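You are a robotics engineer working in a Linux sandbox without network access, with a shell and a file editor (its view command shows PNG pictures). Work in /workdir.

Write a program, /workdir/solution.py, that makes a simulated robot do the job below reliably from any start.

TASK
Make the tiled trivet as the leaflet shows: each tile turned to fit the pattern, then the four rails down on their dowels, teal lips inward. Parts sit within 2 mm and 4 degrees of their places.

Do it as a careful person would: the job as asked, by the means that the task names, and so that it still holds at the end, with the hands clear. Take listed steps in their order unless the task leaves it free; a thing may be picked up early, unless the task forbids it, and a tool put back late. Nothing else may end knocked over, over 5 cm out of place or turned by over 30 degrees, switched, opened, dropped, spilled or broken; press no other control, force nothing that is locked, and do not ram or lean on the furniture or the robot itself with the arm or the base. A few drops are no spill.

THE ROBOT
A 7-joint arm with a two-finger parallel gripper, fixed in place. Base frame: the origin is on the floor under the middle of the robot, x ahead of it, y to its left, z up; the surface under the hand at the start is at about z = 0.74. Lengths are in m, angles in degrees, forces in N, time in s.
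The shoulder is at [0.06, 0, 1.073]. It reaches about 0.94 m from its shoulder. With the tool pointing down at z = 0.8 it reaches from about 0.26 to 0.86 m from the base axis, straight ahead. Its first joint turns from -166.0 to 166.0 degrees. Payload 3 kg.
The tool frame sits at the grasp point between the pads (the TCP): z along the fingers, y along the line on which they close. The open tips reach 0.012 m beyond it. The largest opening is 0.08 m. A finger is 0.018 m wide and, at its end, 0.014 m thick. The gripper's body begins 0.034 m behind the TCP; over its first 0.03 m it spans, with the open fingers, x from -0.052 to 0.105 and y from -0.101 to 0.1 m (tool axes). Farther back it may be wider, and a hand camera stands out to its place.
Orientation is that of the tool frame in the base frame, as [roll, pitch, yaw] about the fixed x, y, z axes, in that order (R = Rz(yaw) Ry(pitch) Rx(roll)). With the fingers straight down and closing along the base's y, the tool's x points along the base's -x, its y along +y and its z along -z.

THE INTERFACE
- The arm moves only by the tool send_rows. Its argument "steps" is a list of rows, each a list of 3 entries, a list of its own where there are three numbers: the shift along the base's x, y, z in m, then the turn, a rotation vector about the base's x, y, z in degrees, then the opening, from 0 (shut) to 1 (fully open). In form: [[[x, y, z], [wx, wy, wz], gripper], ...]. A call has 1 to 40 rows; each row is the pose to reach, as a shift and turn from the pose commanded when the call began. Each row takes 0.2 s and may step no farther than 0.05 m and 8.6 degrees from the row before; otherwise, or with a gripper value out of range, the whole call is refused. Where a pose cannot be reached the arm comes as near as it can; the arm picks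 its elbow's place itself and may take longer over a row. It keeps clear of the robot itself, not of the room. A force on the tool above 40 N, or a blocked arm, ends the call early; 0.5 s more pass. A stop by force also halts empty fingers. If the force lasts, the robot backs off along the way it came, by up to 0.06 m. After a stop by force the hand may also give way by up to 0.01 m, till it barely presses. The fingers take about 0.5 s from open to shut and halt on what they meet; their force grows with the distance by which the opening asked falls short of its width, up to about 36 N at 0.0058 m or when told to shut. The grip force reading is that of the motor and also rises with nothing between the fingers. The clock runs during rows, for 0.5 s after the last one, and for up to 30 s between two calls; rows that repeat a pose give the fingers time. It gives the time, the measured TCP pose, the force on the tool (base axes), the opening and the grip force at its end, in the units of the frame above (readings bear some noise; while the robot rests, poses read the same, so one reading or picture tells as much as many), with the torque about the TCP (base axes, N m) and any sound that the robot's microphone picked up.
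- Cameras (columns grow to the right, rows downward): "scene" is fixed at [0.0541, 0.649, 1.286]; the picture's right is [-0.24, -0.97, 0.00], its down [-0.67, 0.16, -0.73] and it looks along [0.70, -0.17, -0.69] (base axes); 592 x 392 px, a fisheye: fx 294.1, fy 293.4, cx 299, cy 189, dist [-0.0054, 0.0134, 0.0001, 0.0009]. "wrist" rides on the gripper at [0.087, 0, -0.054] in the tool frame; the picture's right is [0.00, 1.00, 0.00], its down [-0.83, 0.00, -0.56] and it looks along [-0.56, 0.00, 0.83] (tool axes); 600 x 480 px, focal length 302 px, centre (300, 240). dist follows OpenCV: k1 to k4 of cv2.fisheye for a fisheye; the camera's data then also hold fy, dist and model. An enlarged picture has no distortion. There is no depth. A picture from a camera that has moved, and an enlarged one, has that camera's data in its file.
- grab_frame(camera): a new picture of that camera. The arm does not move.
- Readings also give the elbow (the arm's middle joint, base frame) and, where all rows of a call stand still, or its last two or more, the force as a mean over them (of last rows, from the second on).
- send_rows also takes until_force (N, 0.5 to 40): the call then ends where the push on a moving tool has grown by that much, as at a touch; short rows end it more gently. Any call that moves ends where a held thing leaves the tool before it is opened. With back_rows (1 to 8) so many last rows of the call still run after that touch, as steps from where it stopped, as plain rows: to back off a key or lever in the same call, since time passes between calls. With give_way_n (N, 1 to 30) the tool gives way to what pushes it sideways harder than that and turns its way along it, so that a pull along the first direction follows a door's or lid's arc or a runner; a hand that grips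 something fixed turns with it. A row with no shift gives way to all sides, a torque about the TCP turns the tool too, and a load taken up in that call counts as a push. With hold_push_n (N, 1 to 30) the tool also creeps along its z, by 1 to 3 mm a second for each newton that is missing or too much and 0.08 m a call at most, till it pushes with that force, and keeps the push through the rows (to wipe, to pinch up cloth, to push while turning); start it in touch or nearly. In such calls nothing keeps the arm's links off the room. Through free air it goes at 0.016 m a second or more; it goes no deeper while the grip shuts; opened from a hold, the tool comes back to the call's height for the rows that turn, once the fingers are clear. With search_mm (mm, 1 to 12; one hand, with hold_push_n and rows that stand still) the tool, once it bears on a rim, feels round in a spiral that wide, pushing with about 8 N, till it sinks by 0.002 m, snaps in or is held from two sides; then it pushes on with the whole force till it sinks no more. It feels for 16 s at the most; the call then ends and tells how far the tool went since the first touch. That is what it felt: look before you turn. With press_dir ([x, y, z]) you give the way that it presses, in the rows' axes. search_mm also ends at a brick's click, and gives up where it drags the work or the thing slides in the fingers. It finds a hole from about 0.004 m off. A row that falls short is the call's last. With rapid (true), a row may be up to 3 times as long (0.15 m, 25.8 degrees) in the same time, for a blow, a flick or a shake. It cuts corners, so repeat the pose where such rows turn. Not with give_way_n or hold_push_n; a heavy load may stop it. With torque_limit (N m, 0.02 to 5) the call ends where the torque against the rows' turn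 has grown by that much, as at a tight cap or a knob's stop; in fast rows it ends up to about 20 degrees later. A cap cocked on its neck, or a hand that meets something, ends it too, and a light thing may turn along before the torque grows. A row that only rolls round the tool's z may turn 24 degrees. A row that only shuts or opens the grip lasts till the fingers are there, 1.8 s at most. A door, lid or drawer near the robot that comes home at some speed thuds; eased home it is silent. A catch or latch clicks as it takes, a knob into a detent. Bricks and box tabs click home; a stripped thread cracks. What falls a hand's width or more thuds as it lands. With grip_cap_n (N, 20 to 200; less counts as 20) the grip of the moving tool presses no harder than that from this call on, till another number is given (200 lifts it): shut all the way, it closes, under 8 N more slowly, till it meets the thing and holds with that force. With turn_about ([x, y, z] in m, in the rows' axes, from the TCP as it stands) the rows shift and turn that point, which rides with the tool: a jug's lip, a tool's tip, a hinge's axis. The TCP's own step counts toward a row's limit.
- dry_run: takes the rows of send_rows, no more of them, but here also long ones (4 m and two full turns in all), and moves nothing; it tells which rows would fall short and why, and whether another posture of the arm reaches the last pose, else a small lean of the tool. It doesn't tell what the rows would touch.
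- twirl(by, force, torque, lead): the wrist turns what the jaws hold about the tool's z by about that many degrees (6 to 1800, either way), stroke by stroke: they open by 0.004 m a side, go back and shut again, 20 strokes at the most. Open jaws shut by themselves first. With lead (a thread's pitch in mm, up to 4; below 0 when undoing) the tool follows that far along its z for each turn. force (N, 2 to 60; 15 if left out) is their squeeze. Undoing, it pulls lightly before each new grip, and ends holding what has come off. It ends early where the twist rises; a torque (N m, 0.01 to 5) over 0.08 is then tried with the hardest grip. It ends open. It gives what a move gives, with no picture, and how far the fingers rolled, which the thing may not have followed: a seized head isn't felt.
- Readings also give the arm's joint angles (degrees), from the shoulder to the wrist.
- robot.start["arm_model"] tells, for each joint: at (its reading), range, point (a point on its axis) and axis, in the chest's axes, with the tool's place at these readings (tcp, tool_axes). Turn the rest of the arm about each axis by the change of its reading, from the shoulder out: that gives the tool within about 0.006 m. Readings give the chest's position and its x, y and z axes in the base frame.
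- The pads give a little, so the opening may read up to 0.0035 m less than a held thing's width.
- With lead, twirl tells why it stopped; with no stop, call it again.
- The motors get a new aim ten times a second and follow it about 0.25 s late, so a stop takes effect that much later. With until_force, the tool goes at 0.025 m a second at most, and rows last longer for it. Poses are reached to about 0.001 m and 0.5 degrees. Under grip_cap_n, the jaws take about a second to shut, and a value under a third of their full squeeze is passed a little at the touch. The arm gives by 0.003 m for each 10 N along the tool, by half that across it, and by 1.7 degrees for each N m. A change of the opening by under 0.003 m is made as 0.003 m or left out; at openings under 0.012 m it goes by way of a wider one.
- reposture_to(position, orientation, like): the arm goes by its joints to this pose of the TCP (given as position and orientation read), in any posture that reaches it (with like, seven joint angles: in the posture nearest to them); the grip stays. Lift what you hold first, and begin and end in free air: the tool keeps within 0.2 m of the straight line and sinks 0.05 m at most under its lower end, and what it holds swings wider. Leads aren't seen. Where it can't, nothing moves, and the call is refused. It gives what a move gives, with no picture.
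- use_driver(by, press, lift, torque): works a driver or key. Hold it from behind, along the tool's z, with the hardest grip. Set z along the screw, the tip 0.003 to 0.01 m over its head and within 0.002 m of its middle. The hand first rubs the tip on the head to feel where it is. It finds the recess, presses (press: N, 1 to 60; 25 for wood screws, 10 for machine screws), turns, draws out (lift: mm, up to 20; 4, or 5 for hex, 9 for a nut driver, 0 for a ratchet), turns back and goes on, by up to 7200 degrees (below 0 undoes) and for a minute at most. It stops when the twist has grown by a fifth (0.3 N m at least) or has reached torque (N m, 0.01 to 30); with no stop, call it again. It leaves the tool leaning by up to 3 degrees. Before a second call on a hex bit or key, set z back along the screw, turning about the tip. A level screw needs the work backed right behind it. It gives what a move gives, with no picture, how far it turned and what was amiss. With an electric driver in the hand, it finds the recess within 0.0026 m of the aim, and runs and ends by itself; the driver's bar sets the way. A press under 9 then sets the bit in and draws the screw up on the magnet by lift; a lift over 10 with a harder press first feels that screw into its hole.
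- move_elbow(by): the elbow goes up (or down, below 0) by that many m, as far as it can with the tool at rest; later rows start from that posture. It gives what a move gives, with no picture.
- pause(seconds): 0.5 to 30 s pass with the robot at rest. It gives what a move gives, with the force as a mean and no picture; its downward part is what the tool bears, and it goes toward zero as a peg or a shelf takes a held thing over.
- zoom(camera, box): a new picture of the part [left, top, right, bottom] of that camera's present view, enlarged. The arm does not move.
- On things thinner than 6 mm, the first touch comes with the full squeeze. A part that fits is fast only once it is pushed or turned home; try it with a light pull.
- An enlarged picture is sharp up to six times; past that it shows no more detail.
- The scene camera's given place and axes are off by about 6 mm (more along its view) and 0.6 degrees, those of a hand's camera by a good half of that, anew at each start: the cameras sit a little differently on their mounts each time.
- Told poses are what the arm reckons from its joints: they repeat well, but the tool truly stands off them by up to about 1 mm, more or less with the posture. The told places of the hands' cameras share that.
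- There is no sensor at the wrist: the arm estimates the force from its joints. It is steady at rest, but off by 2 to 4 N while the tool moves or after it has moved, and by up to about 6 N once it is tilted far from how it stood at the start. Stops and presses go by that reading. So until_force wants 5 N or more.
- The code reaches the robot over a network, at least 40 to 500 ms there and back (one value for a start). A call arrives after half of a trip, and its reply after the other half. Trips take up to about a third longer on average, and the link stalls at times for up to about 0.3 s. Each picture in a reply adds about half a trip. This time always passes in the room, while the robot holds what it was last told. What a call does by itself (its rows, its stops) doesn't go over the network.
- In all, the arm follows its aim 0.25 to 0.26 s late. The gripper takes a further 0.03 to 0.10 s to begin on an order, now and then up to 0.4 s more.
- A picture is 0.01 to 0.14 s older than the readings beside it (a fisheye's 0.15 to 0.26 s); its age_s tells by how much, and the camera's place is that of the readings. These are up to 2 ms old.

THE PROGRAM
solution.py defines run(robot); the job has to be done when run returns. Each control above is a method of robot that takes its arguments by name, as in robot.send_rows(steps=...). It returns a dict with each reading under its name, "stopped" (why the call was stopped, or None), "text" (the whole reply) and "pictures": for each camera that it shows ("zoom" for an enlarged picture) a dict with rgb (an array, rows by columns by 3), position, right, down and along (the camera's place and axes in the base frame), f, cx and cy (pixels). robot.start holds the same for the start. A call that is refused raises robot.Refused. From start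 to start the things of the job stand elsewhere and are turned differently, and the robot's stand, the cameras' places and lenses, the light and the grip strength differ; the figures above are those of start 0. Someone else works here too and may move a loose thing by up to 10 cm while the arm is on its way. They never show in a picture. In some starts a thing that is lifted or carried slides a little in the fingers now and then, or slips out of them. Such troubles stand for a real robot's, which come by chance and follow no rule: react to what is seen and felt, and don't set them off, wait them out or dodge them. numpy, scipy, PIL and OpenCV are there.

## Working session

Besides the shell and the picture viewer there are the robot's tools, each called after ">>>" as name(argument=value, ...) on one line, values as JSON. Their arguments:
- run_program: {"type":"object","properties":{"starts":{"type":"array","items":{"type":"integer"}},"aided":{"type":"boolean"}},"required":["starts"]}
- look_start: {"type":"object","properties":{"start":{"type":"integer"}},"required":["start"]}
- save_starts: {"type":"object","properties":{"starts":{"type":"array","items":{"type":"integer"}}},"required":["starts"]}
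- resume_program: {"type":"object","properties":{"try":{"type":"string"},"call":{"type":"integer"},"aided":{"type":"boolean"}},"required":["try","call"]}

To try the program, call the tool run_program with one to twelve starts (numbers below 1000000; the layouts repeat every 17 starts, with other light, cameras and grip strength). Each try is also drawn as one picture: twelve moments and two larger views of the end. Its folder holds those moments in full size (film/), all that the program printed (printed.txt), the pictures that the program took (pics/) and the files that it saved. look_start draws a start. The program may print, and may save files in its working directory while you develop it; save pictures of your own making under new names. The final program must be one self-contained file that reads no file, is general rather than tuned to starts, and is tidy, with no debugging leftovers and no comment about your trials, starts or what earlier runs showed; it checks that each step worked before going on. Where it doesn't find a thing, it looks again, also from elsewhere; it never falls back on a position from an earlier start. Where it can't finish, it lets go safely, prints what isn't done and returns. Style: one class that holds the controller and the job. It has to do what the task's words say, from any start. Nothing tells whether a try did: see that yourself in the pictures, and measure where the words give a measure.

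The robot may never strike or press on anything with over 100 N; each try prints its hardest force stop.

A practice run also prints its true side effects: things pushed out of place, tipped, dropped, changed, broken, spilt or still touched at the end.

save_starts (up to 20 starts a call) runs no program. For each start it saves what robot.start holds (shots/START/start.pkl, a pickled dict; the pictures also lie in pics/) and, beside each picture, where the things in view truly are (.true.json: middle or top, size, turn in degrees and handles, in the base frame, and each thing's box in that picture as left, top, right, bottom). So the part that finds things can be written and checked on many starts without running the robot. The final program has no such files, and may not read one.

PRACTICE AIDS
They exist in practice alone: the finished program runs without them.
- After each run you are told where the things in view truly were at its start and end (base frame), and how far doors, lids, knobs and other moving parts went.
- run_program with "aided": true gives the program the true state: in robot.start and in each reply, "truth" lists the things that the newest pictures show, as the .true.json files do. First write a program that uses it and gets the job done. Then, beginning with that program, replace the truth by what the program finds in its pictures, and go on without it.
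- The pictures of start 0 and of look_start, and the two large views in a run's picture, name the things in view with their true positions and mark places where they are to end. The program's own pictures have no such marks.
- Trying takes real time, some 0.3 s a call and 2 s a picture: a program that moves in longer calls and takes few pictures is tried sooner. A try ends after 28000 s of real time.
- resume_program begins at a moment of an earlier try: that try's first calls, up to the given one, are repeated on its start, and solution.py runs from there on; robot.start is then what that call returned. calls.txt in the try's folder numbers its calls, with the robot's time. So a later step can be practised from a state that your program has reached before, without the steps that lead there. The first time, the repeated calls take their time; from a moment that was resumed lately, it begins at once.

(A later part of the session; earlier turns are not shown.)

```bash
cd /workdir && grep -n -B14 -m1 "no free way" runs/016_start2/log.txt | cut -c1-260; echo; grep -n -B22 -A12 -m1 "didn't get through" runs/016_start1/log.txt | cut -c1-300; echo; grep -n -B8 -A14 "stopped in.*40\|above" runs/016_start0/log.txt | cut -c1-330 | head -60
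```

```text
211-   #117 grab_frame
212-measure_grip (True, '(-0.2 -0.5 7.3 | -179.9 -0.5 89.87)') cpu 0.1
213-   boardfit score 0.65 support 0.64 n 71 doubt 0.14
214-measure_board (True, '(700.4 -18.5 760.9 | 0.0 0.0 90.29)') cpu 0.0
215-   #118 t230 send_rows n2 d[ 0.2 -0.1 -6.7] w[ 0.1 -0.1  0.1] g0.00  -> [648.8   7.6 784.6] q[  9  34  -8 117   8  29 -94] F[0.8, -0.4, -0.1] w0.0467  
216-release at (-0.4 0.1 6.4 | 0.0 -0.2 -0.06)
217-   #119 t232 send_rows n1 d[0. 0. 0.] w[0 0 0] g0.68  -> [648.7   7.6 784.6] q[  9  34  -8 117   8  29 -95] F[1.1, -0.6, 0.3] w0.0547  
218-   #120 t233 send_rows n3 d[-0.2  0.1 37.7] w[ 0.  -0.1 -0.2] g0.68  -> [648.4   7.6 821.8] q[ 11  30 -10 119   8  32 -95] F[1.3, -0.1, -0.2] w0.0547  
219-   #121 grab_frame
220-   boardfit score 0.88 support 0.85 n 105 doubt 0.11
221-measure_board (True, '(700.6 -18.6 760.7 | 0.0 0.0 90.29)') cpu 0.0
222-sits_well (np.True_, '(0.7 0.1 0.0 | -0.3 -0.0 0.00)') cpu 0.0
223->>> green tile: in place
224-choose ('green tile', '(490.0 -183.2 760.2 | 9.1 10.6 131.75)', 'grip', '(0.0 0.0 7.7 | y90 s10)', 'cost 6.8 swing 40') cpu 2.4
225:>>> green tile: there is no free way to go

269-   #145 t286 send_rows n3 d[-0.2 -0.2 -3.5] w[ 0.  -0.2 -0.2] g0.00 {'until_force': 7} -> [759.6 -46.3 780.3] q[ 1 55 -6 76  5 60 -6] F[0.3, 0.0, -0.2] w0.0469  
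270-release at (0.1 0.1 2.3 | -0.0 0.2 -0.13)
271-   #146 t287 send_rows n1 d[0. 0. 0.] w[0 0 0] g0.69  -> [759.6 -46.2 780.3] q[ 1 55 -6 76  5 60 -6] F[0.3, -0.1, 0.3] w0.0548  
272-   #147 t289 send_rows n3 d[-0.1 -0.1 38.2] w[ 0.  -0.2  0.1] g0.69  -> [759.2 -46.5 818.6] q[ 1 51 -6 77  5 62 -6] F[0.6, 0.1, -0.1] w0.0548  
273-   #148 grab_frame
274-   boardfit score 0.98 support 0.97 n 110 doubt 0.10
275-measure_board (True, '(699.9 -20.6 760.3 | 0.0 0.0 89.96)') cpu 0.0
276-sits_well (np.True_, '(-0.1 0.3 0.9 | 0.2 0.3 0.07)') cpu 0.0
277->>> green tile: in place
278-choose ('green tile', '(859.7 -364.3 749.6 | 0.0 0.0 -6.64)', 'grip', '(-18.0 0.0 7.1 | y180 s45)', 'cost 25.1 swing 35') cpu 0.2
279-   #149 t295 send_rows n24 d[ -42.1 -235.    78.9] w[ 12.7  -2.3 159.3] g0.70  -> [ 717.1 -281.7  897.7] q[ -40   42   21   86  -17   55 -174] F[0.4, 0.1, -0.8] w0.0548  
280-   #150 t297 send_rows n10 d[124.7 -80.7 -22.9] w[-10.4 -43.1  13.1] g0.70  -> [ 841.5 -362.7  873.9] q[ -48   66   32   70  -24    9 -196] F[-2.1, 1.0, 0.8] w0.0548  
281-   #151 t306 reposture_to  -> [ 841.5 -362.8  874.1] q[-18  61  -8  66  62  18 113] F[0.7, 1.1, 0.9] w0.0548  
282-   #152 t307 send_rows n5 d[  0.3   0.6 -79.3] w[-0.  -0.1 -0.2] g0.70  -> [ 841.6 -362.6  794.5] q[-20  72  -5  57  63  15 110] F[0.4, 2.4, 1.7] w0.0548  
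283-   #153 grab_frame
284-take_stock (9, []) cpu 0.9
285-   #154 t310 send_rows n3 d[ -0.5  -0.8 -25.6] w[-0.2 -3.4  0.1] g0.70  -> [ 841.4 -363.3  769.7] q[-23  76   2  53  68  12 100] F[0.1, 0.3, 1.5] w0.0548  
286-   #155 t312 send_rows n8 d[  0.6  -0.2 -12.3] w[ 0.   0.1 -0. ] g0.70 {'until_force': 7} -> [ 842.2 -363.2  756.9] q[-23  78   2  50  67  12 101] F[-0.9, 0.9, 1.2] w0.0548  
287-   #156 t314 send_rows n1 d[0. 0. 0.] w[0 0 0] g0.00  -> [ 842.1 -363.4  756.8] q[-23  78   2  50  67  12 101] F[-0.7, 0.8, 1.1] w0.0473  
288-take ('(860.2 -365.8 751.0 | 0.2 -3.2 -6.69)', 'grip', '(-17.9 0.3 6.9 | 179.9 -45.2 0.10)') cpu 1.4
289-free_spot (649.7 -329.1 766.3 | y-97 s45) cpu 0.2
290-   #157 t317 send_rows n31 d[-192.4   34.4   42.4] w[-2.4  2.6 90. ] g0.00  -> [ 787.  -337.   813.1] q[ 10  73 -54  74  88  46 119] F[-0.3, -0.8, 0.6] w0.0473  
291:>>> green tile: the arm didn't get through (it fell short)
292-   #158 t318 send_rows n2 d[0. 0. 0.] w[0. 0. 0.] g0.00  -> [ 787.1 -337.   812.5] q[ 10  73 -54  74  88  46 119] F[0.1, -0.7, 0.5] w0.0473  
293-free_spot (732.6 -293.3 766.3 | y83 s45) cpu 1.3
294-   #159 t320 send_rows n27 d[-69.8  42.9  22. ] w[-37.5  10.7 156.4] g0.00  -> [ 787.1 -337.   812.5] q[ 10  73 -54  74  88  46 119] F[0.1, -0.7, 0.4] w0.0473  
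295->>> green tile: the arm didn't get through (it fell short)
296-   #160 t321 send_rows n2 d[0. 0. 0.] w[0. 0. 0.] g0.00  -> [ 787.  -337.   812.5] q[ 10  73 -54  74  88  46 119] F[0.1, -0.8, 0.4] w0.0473  
297-free_spot (732.6 -293.3 766.3 | y83 s45) cpu 1.2
298-   #161 t323 send_rows n27 d[-69.9  42.9  22.3] w[-37.5  10.7 156.4] g0.00  -> [ 787.1 -337.   812.5] q[ 10  73 -54  74  88  46 119] F[0.1, -0.8, 0.4] w0.0473  
299->>> green tile: the arm didn't get through (it fell short)
300-   #162 t324 send_rows n2 d[0. 0. 0.] w[0. 0. 0.] g0.00  -> [ 787.1 -337.   812.5] q[ 10  73 -54  74  88  46 119] F[0.1, -0.8, 0.5] w0.0473  
301-free_spot (732.6 -293.3 766.3 | y83 s45) cpu 1.2
302-   #163 t327 send_rows n27 d[-69.9  42.9  22.3] w[-37.5  10.7 156.4] g0.00  -> [ 787.  -337.   812.5] q[ 10  73 -54  74  88  46 119] F[0.0, -0.8, 0.4] w0.0473  
303->>> green tile: the arm didn't get through (it fell short)

551-measure_board (True, '(545.1 515.8 760.1 | 0.0 0.0 135.07)') cpu 0.0
552-   #280 t547 send_rows n5 d[-0.3 -0.1 -6.3] w[-0.1 -0.1  0. ] g0.00 {'until_force': 7} -> [482.8 452.9 791.8] q[ 61  38 -14 111  16  32  81] F[-1.3, 0.7, 0.1] w0.0301  
553-   #281 t548 send_rows n5 d[ 0.3  0.4 -7.4] w[-0.  0. -0.] g0.00 {'until_force': 7} -> [482.6 452.9 784.8] q[ 61  38 -14 111  16  31  81] F[-0.3, 0.2, 0.1] w0.0301  
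554-release at (0.0 -0.6 2.8 | 0.2 -0.0 0.06)
555-   #282 t550 send_rows n1 d[0. 0. 0.] w[0 0 0] g0.48  -> [482.6 453.  784.8] q[ 61  38 -14 111  16  31  81] F[-0.2, 0.4, 0.6] w0.0381  
556-   #283 t551 send_rows n3 d[ 0.3  0.3 37.7] w[-0.1  0.2 -0. ] g0.48  -> [483.3 453.5 821.9] q[ 62  34 -15 112  15  35  82] F[0.0, 2.2, 0.2] w0.0381  
557-   #284 t552 send_rows n3 d[ -2.8  -2.6 -23.6] w[-0.7  0.8  0. ] g0.00  -> [480.4 450.9 799. ] q[ 61  36 -14 111  16  34  82] F[0.2, 1.0, 0.0] w0.0000  
558-   #285 t555 send_rows n11 d[ -0.   -0.  -19.2] w[-0.  -0.1  0. ] g0.00 {'until_force': 15} -> [481.4 451.5 786.8] q[ 61  38 -14 110  16  33  82] F[-1.2, -1.8, 14.0] w0.0000  
559:   #286 t556 send_rows n3 d[-1.1 -0.7 37.8] w[0.1 0.1 0.1] g0.50  -> [481.5 451.6 787.1] q[ 61  38 -14 111  16  33  81] F[0.9, 2.0, -0.3] w0.0221 stopped in row 2: the force on the tool passed its limit at 40 N (the readings are from after the stop); the c 
560-press 0.0002136512284822761 cpu 0.1
561-   #287 grab_frame
562-   boardfit score 0.00 support 0.00 n 0 doubt inf
563-   boardfit score 0.77 support 0.77 n 248 doubt 0.08
564-measure_board (True, '(544.9 516.0 760.0 | 0.0 0.0 135.06)') cpu 0.0
565-sits_well (np.True_, '(-0.1 -0.3 0.1 | -0.4 0.1 0.08)') cpu 0.0
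566->>> long rail: in place
567-choose ('long rail', '(298.4 751.1 764.1 | 0.0 0.0 44.38)', 'grip', '(-25.0 3.4 7.3 | y-0 s0)', 'cost 3.0 swing 0') cpu 0.2
568-   #288 t560 send_rows n14 d[-203.3  284.1   22.4] w[-0.2 -0.2 89.4] g0.48  -> [278.1 735.5 809. ] q[70 60  5 64 -6 56 32] F[-0.6, 0.6, 0.0] w0.0390  
569-   #289 grab_frame
570-take_stock (1, []) cpu 1.7
571-   #290 t563 send_rows n3 d[  0.9   0.1 -26.2] w[0.  0.3 0.1] g0.48  -> [279.2 736.2 782.7] q[70 63  5 62 -6 55 31] F[0.5, 0.4, -0.2] w0.0390  
572-   #291 t565 send_rows n7 d[ -0.2  -0.2 -11.8] w[-0.1 -0.1 -0.1] g0.48 {'until_force': 7} -> [279.  735.9 771.2] q[70 64  5 62 -6 54 32] F[-1.1, 0.7, 1.3] w0.0390  
573-   #292 t566 send_rows n1 d[0. 0. 0.] w[0 0 0] g0.00  -> [279.  735.8 771.1] q[70 64  5 62 -6 54 32] F[-0.8, 0.7, 1.0] w0.0301  
```

```bash
cd /workdir && grep -n "find_parts" runs/016_start0/log.txt | tr ';' '\n' | cut -c1-200; grep -n "take_stock\|^choose\|>>>" runs/016_start0/log.txt | sed "s/ cpu.*//" | cut -c1-150 | head -70
```

```text
39:find_parts ('(609.4 85.1 740.4 | 0.0 0.0 45.78)', 'gr(544.3 222.8 760.4 | 0.0 0.0 43.22) d2.38 m0
 bl(654.4 223.1 760.1 | 0.0 0.0 -42.05) d3.03 m0
 bl(599.5 167.8 759.9 | 0.0 0.0 47.26) d2.20 m0
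 gr(720.6 364.5 759.7 | 0.0 0.0 -45.62) d3.27 m0
 gr(733.1 264.1 760.2 | 0.0 0.0 -147.73) d2.74 m0
 gr(654.1 333.3 759.8 | 0.0 0.0 132.14) d3.25 m0
 gr(845.8 247.8 760.7 | 0.0 0.0 -70.62) d11.22 m0
 gr(794.3 344.8 759.6 | 0.0 0.0 45.07) d8.57 m0
 bl(658.4 99.2 759.1 | 0.0 0.0 37.79) d2.57 m0
 bl(574.5 294.3 759.9 | 0.0 0.0 76.92) d2.68 m0
 ye(789.2 189.8 765.0 | 15.4 -4.8 62.05) d6.12 m0
 ye(709.2 168.1 761.2 | 0.0 0.0 132.95) d4.15 m0
 lo(355.2 610.3 764.1 | 0.0 0.0 33.32) d1.24 m0
 sh(210.3 756.5 763.5 | 0.0 0.0 -136.76) d1.94 m0
 sh(292.7 669.3 763.6 | 0.0 0.0 -136.60) d1.99 m0
 lo(298.7 750.7 763.0 | 0.0 0.0 44.33) d1.39 m0', [('(689.4 257.7 740.4 | 0.0 0.0 37.01)', array([0.17527742, 0.14420644, 0.009     ])), ('(308.5 708.5 740.4 | 0.0 0.0 33.32)', array([0.15653745, 0.13
30:take_stock (0, [])
31:take_stock (12, [])
32:take_stock (16, [])
35:take_stock (16, [])
38:take_stock (16, [])
40:choose ('yellow tile', '(709.2 168.1 761.2 | 0.0 0.0 132.95)', 'grip', '(0.0 0.0 7.3 | y-90 s0)', 'cost 0.5 swing 0')
43:take_stock (16, [])
53:take_stock (15, [])
68:>>> yellow tile: in place
69:choose ('yellow tile', '(794.7 190.1 757.8 | 14.1 -4.2 61.93)', 'grip', '(0.0 13.0 7.3 | y-90 s0)', 'cost 3.3 swing 0')
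72:take_stock (15, ['gr1'])
83:take_stock (14, ['gr1'])
98:>>> yellow tile: in place
99:choose ('green tile', '(734.0 263.4 760.2 | 0.0 0.0 -147.71)', 'grip', '(0.0 0.0 7.3 | y-0 s0)', 'cost 1.3 swing 0')
104:take_stock (14, ['gr2'])
114:take_stock (13, ['gr2'])
129:>>> green tile: in place
130:choose ('green tile', '(721.3 364.3 760.4 | 0.0 0.0 -45.59)', 'grip', '(0.0 0.0 7.3 | y180 s0)', 'cost 0.4 swing 0')
133:take_stock (13, ['gr2'])
143:take_stock (12, ['gr2'])
158:>>> green tile: in place
159:choose ('green tile', '(654.0 334.1 759.0 | 0.0 0.0 132.33)', 'grip', '(0.0 0.0 7.3 | y-0 s0)', 'cost 0.4 swing 0')
162:take_stock (12, ['gr2'])
172:take_stock (11, ['gr2'])
187:>>> green tile: in place
188:choose ('green tile', '(544.3 222.8 760.4 | 0.0 0.0 43.22)', 'grip', '(0.0 0.0 7.3 | y180 s0)', 'cost 3.6 swing 0')
191:take_stock (11, ['gr2'])
204:take_stock (10, ['gr2'])
220:>>> green tile: in place
221:choose ('green tile', '(794.9 345.4 760.3 | 0.0 0.0 44.20)', 'grip', '(0.0 0.0 7.7 | y-0 s10)', 'cost 1.6 swing 0')
224:take_stock (9, [])
234:take_stock (8, [])
249:>>> green tile: in place
250:>>> green tile: none is to be seen
256:take_stock (8, [])
261:take_stock (8, [])
266:take_stock (8, [])
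271:take_stock (8, [])
277:take_stock (9, [])
278:choose ('green tile', '(847.1 246.6 761.0 | 0.0 0.0 -70.59)', 'grip', '(-0.0 -7.0 7.7 | y90 s10)', 'cost 5.0 swing 0')
283:take_stock (9, [])
287:take_stock (9, [])
299:take_stock (8, [])
314:>>> green tile: in place
315:choose ('blue tile', '(654.5 223.4 759.9 | 0.0 0.0 -42.07)', 'grip', '(0.0 0.0 7.3 | y-0 s0)', 'cost 3.7 swing 0')
318:take_stock (8, [])
330:take_stock (7, [])
345:>>> blue tile: in place
346:choose ('blue tile', '(574.6 294.5 759.9 | 0.0 0.0 77.02)', 'grip', '(0.0 0.0 7.3 | y90 s0)', 'cost 3.8 swing 0')
351:take_stock (7, [])
362:take_stock (6, ['lo1'])
377:>>> blue tile: in place
378:choose ('blue tile', '(599.9 167.6 759.5 | 0.0 0.0 47.46)', 'grip', '(13.0 0.0 7.7 | y-0 s10)', 'cost 5.9 swing 0')
384:take_stock (6, ['lo1'])
395:take_stock (5, ['lo1'])
410:>>> blue tile: in place
411:choose ('blue tile', '(659.0 99.4 759.4 | 0.0 0.0 37.66)', 'grip', '(13.0 -0.0 7.7 | y180 s10)', 'cost 9.3 swing 45')
416:take_stock (5, ['lo1'])
427:take_stock (4, ['lo1'])
442:>>> blue tile: in place
452:choose ('short rail', '(294.4 668.4 764.6 | 0.0 0.0 -136.94)', 'grip', '(0.0 3.4 7.3 | y-0 s0)', 'cost 0.8 swing 0')
457:take_stock (4, ['lo2', 'lo1'])
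468:take_stock (3, ['lo1'])
490:>>> short rail: in place
491:choose ('short rail', '(210.8 756.4 764.4 | 0.0 0.0 -136.80)', 'grip', '(0.0 3.4 7.3 | y-0 s0)', 'cost 0.4 swing 0')
494:take_stock (3, [])
506:take_stock (2, [])
528:>>> short rail: in place
529:choose ('long rail', '(354.6 611.8 761.4 | 0.0 0.0 31.95)', 'grip', '(0.0 3.4 7.3 | y-0 s0)', 'cost 0.5 swing 0')
534:take_stock (2, [])
```

```bash
cd /workdir && wc -l dev/*.py && cat dev/01_head.py
```

```text
  182 dev/01_head.py
  141 dev/02_models.py
  300 dev/03_vision.py
  126 dev/04_plan.py
  793 dev/05_job.py
    4 dev/build.py
   75 dev/debug.py
   36 dev/lib.py
 1657 total
"""Makes the tiled trivet: twelve tiles into their pockets, then four rails onto their dowels.

Everything is found with the hand camera, by fitting drawn models of the things to its pictures.
Poses are 4x4 matrices in the base frame; a part's frame sits in the middle of its top face.
"""
from functools import lru_cache
from itertools import product
from types import SimpleNamespace

import cv2
import numpy as np
from scipy.ndimage import map_coordinates
from scipy.optimize import least_squares, minimize
from scipy.spatial.transform import Rotation

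MM = 0.001
UP = np.array([0.0, 0.0, 1.0])

# The kit.
PITCH = 52 * MM
TILE_HALF, TILE_THICK = 24 * MM, 10 * MM
BOARD_HALF, BOARD_THICK = np.array([130, 104]) * MM, 20 * MM
RIB_HEIGHT, MAT_THICK = 4 * MM, 9 * MM
DOWEL_HEIGHT, DOWEL_RADIUS = 12 * MM, 4 * MM
RAIL_THICK, RAIL_BACK, RAIL_LIP = 14.5 * MM, -12 * MM, 18.8 * MM
RAILS = {  # half lengths of body and lip, place of the holes, place on the board
    "short rail": SimpleNamespace(half=79.2 * MM, lip=71.9 * MM, hole=52 * MM, seat=117.75 * MM),
    "long rail": SimpleNamespace(half=129.6 * MM, lip=105.5 * MM, hole=78 * MM, seat=91.75 * MM),
}
TILES = ("yellow tile", "green tile", "blue tile")
SHEET_WIDTH, SHEET_LENGTH, SHEET_LEAN, STAND_DEPTH = 0.424, 0.302, 30.0, 0.19
WHITE, BLUE, GREEN = (225, 225, 225), (35, 60, 165), (45, 130, 75)
YELLOW, ORANGE, TEAL = (225, 185, 35), (195, 70, 30), (50, 150, 175)
WALNUT, OAK, BLACK = (105, 65, 60), (160, 125, 90), (25, 15, 12)
TABLE_HEIGHT = 0.74

# The robot.
UPPER_ARM, FOREARM, ELBOW_OFFSET, LINK_RADIUS = 0.316, 0.384, 0.0825, 0.056
WRIST_OFFSET, WRIST_HEIGHT = 0.088, 0.207
SHORTEST_STRETCH, LONGEST_STRETCH = 0.25, 0.715
TIP, FINGER_HALF, FINGER_THICK, FULL_OPENING = 12 * MM, 9 * MM, 14 * MM, 0.08
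CAMERA_PLACE, CAMERA_AXIS = np.array([0.087, 0.0, -0.054]), np.array([-0.56, 0.0, 0.83])
BLOOM = 0.4  # pixels

# The handling. Fingers don't fit between seated parts, so parts are held by their upper half.
GRIP_DEPTH, FINGER_ROOM = 4.7 * MM, 4 * MM
HOVER, CARRY_HEIGHT = 38 * MM, 22 * MM
LEAST_DROP, GREATEST_DROP = 2.5 * MM, 8 * MM
TOUCH_FORCE, PRESS_FORCE = 7, 15


# ---------------------------------------------------------------- geometry

def pose(position=(0, 0, 0), yaw=0.0):
    c, s = np.cos(np.radians(yaw)), np.sin(np.radians(yaw))
    T = np.array([[c, -s, 0, 0], [s, c, 0, 0], [0, 0, 1, 0], [0, 0, 0, 1]])
    T[:3, 3] = position
    return T


def twist(step):
    """A pose from a shift and a rotation vector in radians."""
    T = pose(step[:3])
    T[:3, :3] = cv2.Rodrigues(np.array(step[3:6], float))[0]
    return T


def turned(by):
    """A pose from a rotation vector in degrees."""
    return twist([0, 0, 0, *np.radians(by)])


def hand(position, yaw, tilt=0.0):
    """A tool pose, fingers down and the camera behind as seen along yaw; tilt swings the fingers toward the camera."""
    return pose(position, yaw) @ turned((0, 180 + tilt, 0))


def moved_to(T, position):
    return pose(position - T[:3, 3]) @ T


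def raised(T, by):
    return pose(by * UP) @ T


def carry(T, points):
    return np.asarray(points) @ T[:3, :3].T + T[:3, 3]


def unit(vector):
    return np.asarray(vector) / np.linalg.norm(vector)


def wrap(angle):
    return (angle + 180.0) % 360.0 - 180.0


def bearing(vector):
    return np.degrees(np.arctan2(vector[1], vector[0]))


def yaw_of(T):
    """The turn about the vertical, of a part that lies face up or of a tool that points down."""
    return bearing([T[1, 1] + np.sign(T[2, 2]) * T[0, 0], np.sign(T[2, 2]) * T[1, 0] - T[0, 1]])


def slope_of(T):
    return np.degrees(np.arccos(min(1.0, abs(T[2, 2]))))


def turn_between(A, B):
    return Rotation.from_matrix(B[:3, :3] @ A[:3, :3].T).as_rotvec(degrees=True)


def gap(A, B):
    return float(np.linalg.norm(A[:2, 3] - B[:2, 3]))


def near(A, B, distance, angle):
    return np.linalg.norm(A[:3, 3] - B[:3, 3]) < distance and np.linalg.norm(turn_between(A, B)) < angle


def polar(radius, angle):
    return radius * np.array([np.cos(np.radians(angle)), np.sin(np.radians(angle))])


def lattice(low, high, spacing):
    """Points that fill a box, its corners included."""
    return np.array(list(product(*[np.linspace(a, b, int(np.ceil(abs(b - a) / spacing)) + 1)
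                                   for a, b in zip(low, high)])))


def glide(A, B, step=0.04, spin=None):
    """The poses after A on a straight way to B; spin is the turn about the vertical, else the shorter one."""
    spin = wrap(yaw_of(B) - yaw_of(A)) if spin is None else spin
    lean = A[:3, :3].T @ turn_between(A, pose(yaw=-spin) @ B)
    shift = B[:3, 3] - A[:3, 3]
    count = int(np.ceil(max(np.linalg.norm(shift) / step, (abs(spin) + np.linalg.norm(lean)) / 7.5, 1)))
    return [moved_to(pose(yaw=spin * share) @ A @ turned(lean * share), A[:3, 3] + shift * share)
            for share in np.arange(1, count + 1) / count]


# ---------------------------------------------------------------- the kit

def leaflet_steps():
    """Each part's kind and place on the board, in the leaflet's order."""
    def tile(kind, x, y, yaw):
        return kind, pose((x * PITCH, y * PITCH, TILE_THICK), yaw)

    def rail(kind, side):
        return kind, pose((*polar(RAILS[kind].seat, side), RAIL_THICK), side + 90)

    return ([tile("yellow tile", -0.5, 0, 0), tile("yellow tile", 0.5, 0, 180)]
            + [tile("green tile", 1.5, 0, 0), tile("green tile", -1.5, 0, 180)]
            + [tile("green tile", x, y, 90 * y) for y in (1, -1) for x in (-0.5, 0.5)]
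            + [tile("blue tile", 1.5 * x, y, bearing((x, y)) - 45) for y in (1, -1) for x in (-1, 1)]
            + [rail("short rail", 0), rail("short rail", 180), rail("long rail", 90), rail("long rail", 270)])


def part_box(kind):
    """The least and greatest corner of a part in its own frame."""
    if kind in TILES:
        return np.array([-TILE_HALF, -TILE_HALF, -TILE_THICK]), np.array([TILE_HALF, TILE_HALF, 0.0])
    half = RAILS[kind].half
    return np.array([-half, RAIL_BACK, -RAIL_THICK]), np.array([half, RAIL_LIP, 0.0])


@lru_cache(None)
def part_points(kind):
    return lattice(*part_box(kind), 0.015)


def width_of(kind):
    low, high = part_box(kind)
    return high[1] - low[1]


def sheet_of(stand):
    """The frame of the leaflet's sheet, x out of its face and z up along it, from the middle of the stand's front."""
    return raised(stand, 4 * MM) @ turned((0, -SHEET_LEAN, 0))
```

```bash
cd /workdir && cat dev/04_plan.py
```

```text
# ---------------------------------------------------------------- the robot's own shape

def read_arm(reading):
    model = reading["arm_model"]
    points = np.array(model["point"]) + reading["chest position"]
    return SimpleNamespace(zero=np.array(model["at"]), limits=np.array(model["range"]), points=points,
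                           axes=np.array([unit(axis) for axis in model["axis"]] + [model["tool_axes"][0]]),
                           shoulder=points[0])


def bends(axes):
    """The angle at each joint, between the axes before and after it."""
    chain = np.vstack([[1.0, 0.0, 0.0], axes])
    before, about, after = chain[:-2], chain[1:-1], chain[2:]
    return np.degrees(np.arctan2((np.cross(before, after) * about).sum(1), (before * after).sum(1)))


def posture_at(arm, joints):
    T, axes, points = np.eye(4), [], []
    for axis, point, turn in zip(arm.axes, arm.points, np.radians(np.subtract(joints, arm.zero))):
        axes.append(T[:3, :3] @ axis)
        points.append(carry(T, point))
        T = T @ pose(point) @ twist([0, 0, 0, *axis * turn]) @ pose(-point)
    return SimpleNamespace(axes=np.array(axes), elbow=points[3], wrist=points[5])


def posture_for(arm, T, swing=0.0):
    """The posture that holds the tool at T, the wrist swung by an angle about the tool's axis; None if out of reach."""
    along = T[:3, 2]
    head = T[:3, 3] - WRIST_HEIGHT * along
    side = unit(np.cross(along, head - arm.shoulder))
    out = np.cross(side, along) * np.cos(np.radians(swing)) + side * np.sin(np.radians(swing))
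    wrist = head - WRIST_OFFSET * out
    stretch = np.linalg.norm(wrist - arm.shoulder)
    if not SHORTEST_STRETCH < stretch < LONGEST_STRETCH:
        return None
    line, hinge = (wrist - arm.shoulder) / stretch, np.cross(out, along)
    upper, fore = np.hypot(UPPER_ARM, ELBOW_OFFSET), np.hypot(FOREARM, ELBOW_OFFSET)
    rise = np.arccos((upper ** 2 + stretch ** 2 - fore ** 2) / (2 * upper * stretch))
    fall = np.arcsin(np.sin(rise) * upper / fore) + np.arctan2(ELBOW_OFFSET, FOREARM)
    across = hinge - line * (hinge @ line)
    share = (hinge @ line) / np.tan(fall) / np.linalg.norm(across)
    if abs(share) > 1:
        return None
    lift = share * unit(across) + np.sqrt(1 - share ** 2) * np.cross(line, unit(across))
    elbow = arm.shoulder + upper * (np.cos(rise) * line + np.sin(rise) * lift)
    rise += np.arctan2(ELBOW_OFFSET, UPPER_ARM)
    upper_axis, fore_axis = np.cos(rise) * line + np.sin(rise) * lift, np.cos(fall) * line - np.sin(fall) * lift
    axes = np.array([UP, unit(np.cross(UP, upper_axis)), upper_axis, np.cross(lift, line), fore_axis, hinge, along,
                     T[:3, 0]])
    middle = arm.limits.mean(1)
    joints = middle + wrap(arm.zero + bends(axes) - bends(arm.axes) - middle)
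    return SimpleNamespace(axes=axes, elbow=elbow, wrist=wrist, stretch=stretch, joints=joints,
                           swivel=np.degrees(np.arctan2(lift @ unit(np.cross(UP, line)), lift[2])),
                           spare=(np.ptp(arm.limits, axis=1) / 2 - np.abs(joints - middle))[5:].min())


def link_balls(arm, posture):
    """The middles of balls of LINK_RADIUS that fill the arm's links."""
    upper, hinge, fore, wrist_hinge, along = posture.axes[2:7]
    knuckle = posture.elbow + np.outer([-1, 0, 1], hinge) * LINK_RADIUS
    balls = [knuckle + share * (end - knuckle) for share in np.linspace(0, 1, 4)
             for end in (arm.shoulder + 0.22 * upper, posture.wrist - 0.28 * fore)]
    return np.vstack(balls + [
        posture.wrist - np.outer([0, 0.07, 0.14, 0.21], fore),
        posture.wrist - np.outer([0, 0.05, 0.1, 0.15], fore) + np.outer([0.07, 0.07, 0.06, 0.05], wrist_hinge),
        posture.wrist + WRIST_OFFSET * np.cross(along, wrist_hinge) + np.outer([0, 0.04, 0.08], along)])


def block(T, low, high):
    return SimpleNamespace(T=T, low=np.array(low, float), high=np.array(high, float))


def clearance(points, blocks):
    """The least distance from any of the points to any of the blocks; below zero inside one."""
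    least = np.inf
    for body in blocks:
        local = (points - body.T[:3, 3]) @ body.T[:3, :3]
        beyond = np.maximum(body.low - local, local - body.high)
        least = min(least, (np.linalg.norm(np.maximum(beyond, 0), axis=1) + np.minimum(beyond.max(1), 0)).min())
    return least


@lru_cache(None)
def finger_points(opening):
    inner = opening / 2
    tip = lattice((-FINGER_HALF, inner, 0), (FINGER_HALF, inner + FINGER_THICK, TIP), 6 * MM)
    root = lattice((-0.011, inner, -0.034), (0.011, inner + 0.028, -0.028), 0.012)
    return [np.vstack([tip, root]) * [1, side, 1] for side in (1, -1)]


@lru_cache(None)
def body_points():
    """The gripper's body and the camera."""
    return np.vstack([lattice((-0.044, -0.101, -0.034), (0.036, 0.101, -0.034), 0.017),
                      lattice((-0.052, -0.101, -0.1), (0.036, 0.101, -0.045), 0.03),
                      lattice((0.07, -0.022, -0.042), (0.105, 0.022, -0.042), 0.02),
                      lattice((0.05, -0.022, -0.09), (0.118, 0.022, -0.06), 0.025)])


@lru_cache(None)
def grips(kind):
    """The ways to hold a part, as (cost, tool pose in the part's frame), cheapest first."""
    low, high = part_box(kind)
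    sides, offsets, far = (((0, 90, 180, 270), (0, 7, -7, 13, -13, 18), 13) if kind in TILES
                           else ((0, 180), (0, 25, -25, 50, -50), 40))
    ways = []
    for side, offset, tilt in product(sides, offsets, (0, 10, -10, 20, 30, 35, 40, 45)):
        depth = GRIP_DEPTH + 3 * MM * min(abs(tilt) / 30, 1)
        height = np.dot(polar(1, abs(tilt)), (TIP, FINGER_HALF)) - depth
        grip = pose((0, (low[1] + high[1]) / 2, height), side) @ hand((offset * MM, 0, 0), 0, tilt)
        ways.append((abs(tilt) / 8 + (offset / far) ** 2, grip))
    return sorted(ways, key=lambda way: way[0])


def viewpoint(target, distance, yaw, tilt):
    """The tool pose from which the camera looks at the target."""
    T = hand(np.zeros(3), yaw, tilt)
    return moved_to(T, target - carry(T, CAMERA_PLACE + distance * CAMERA_AXIS))


def shortfall(value, wanted):
    """0 where a margin is as wide as wanted, up to 1 where it is gone."""
    return max(0.0, 1 - value / wanted)
```

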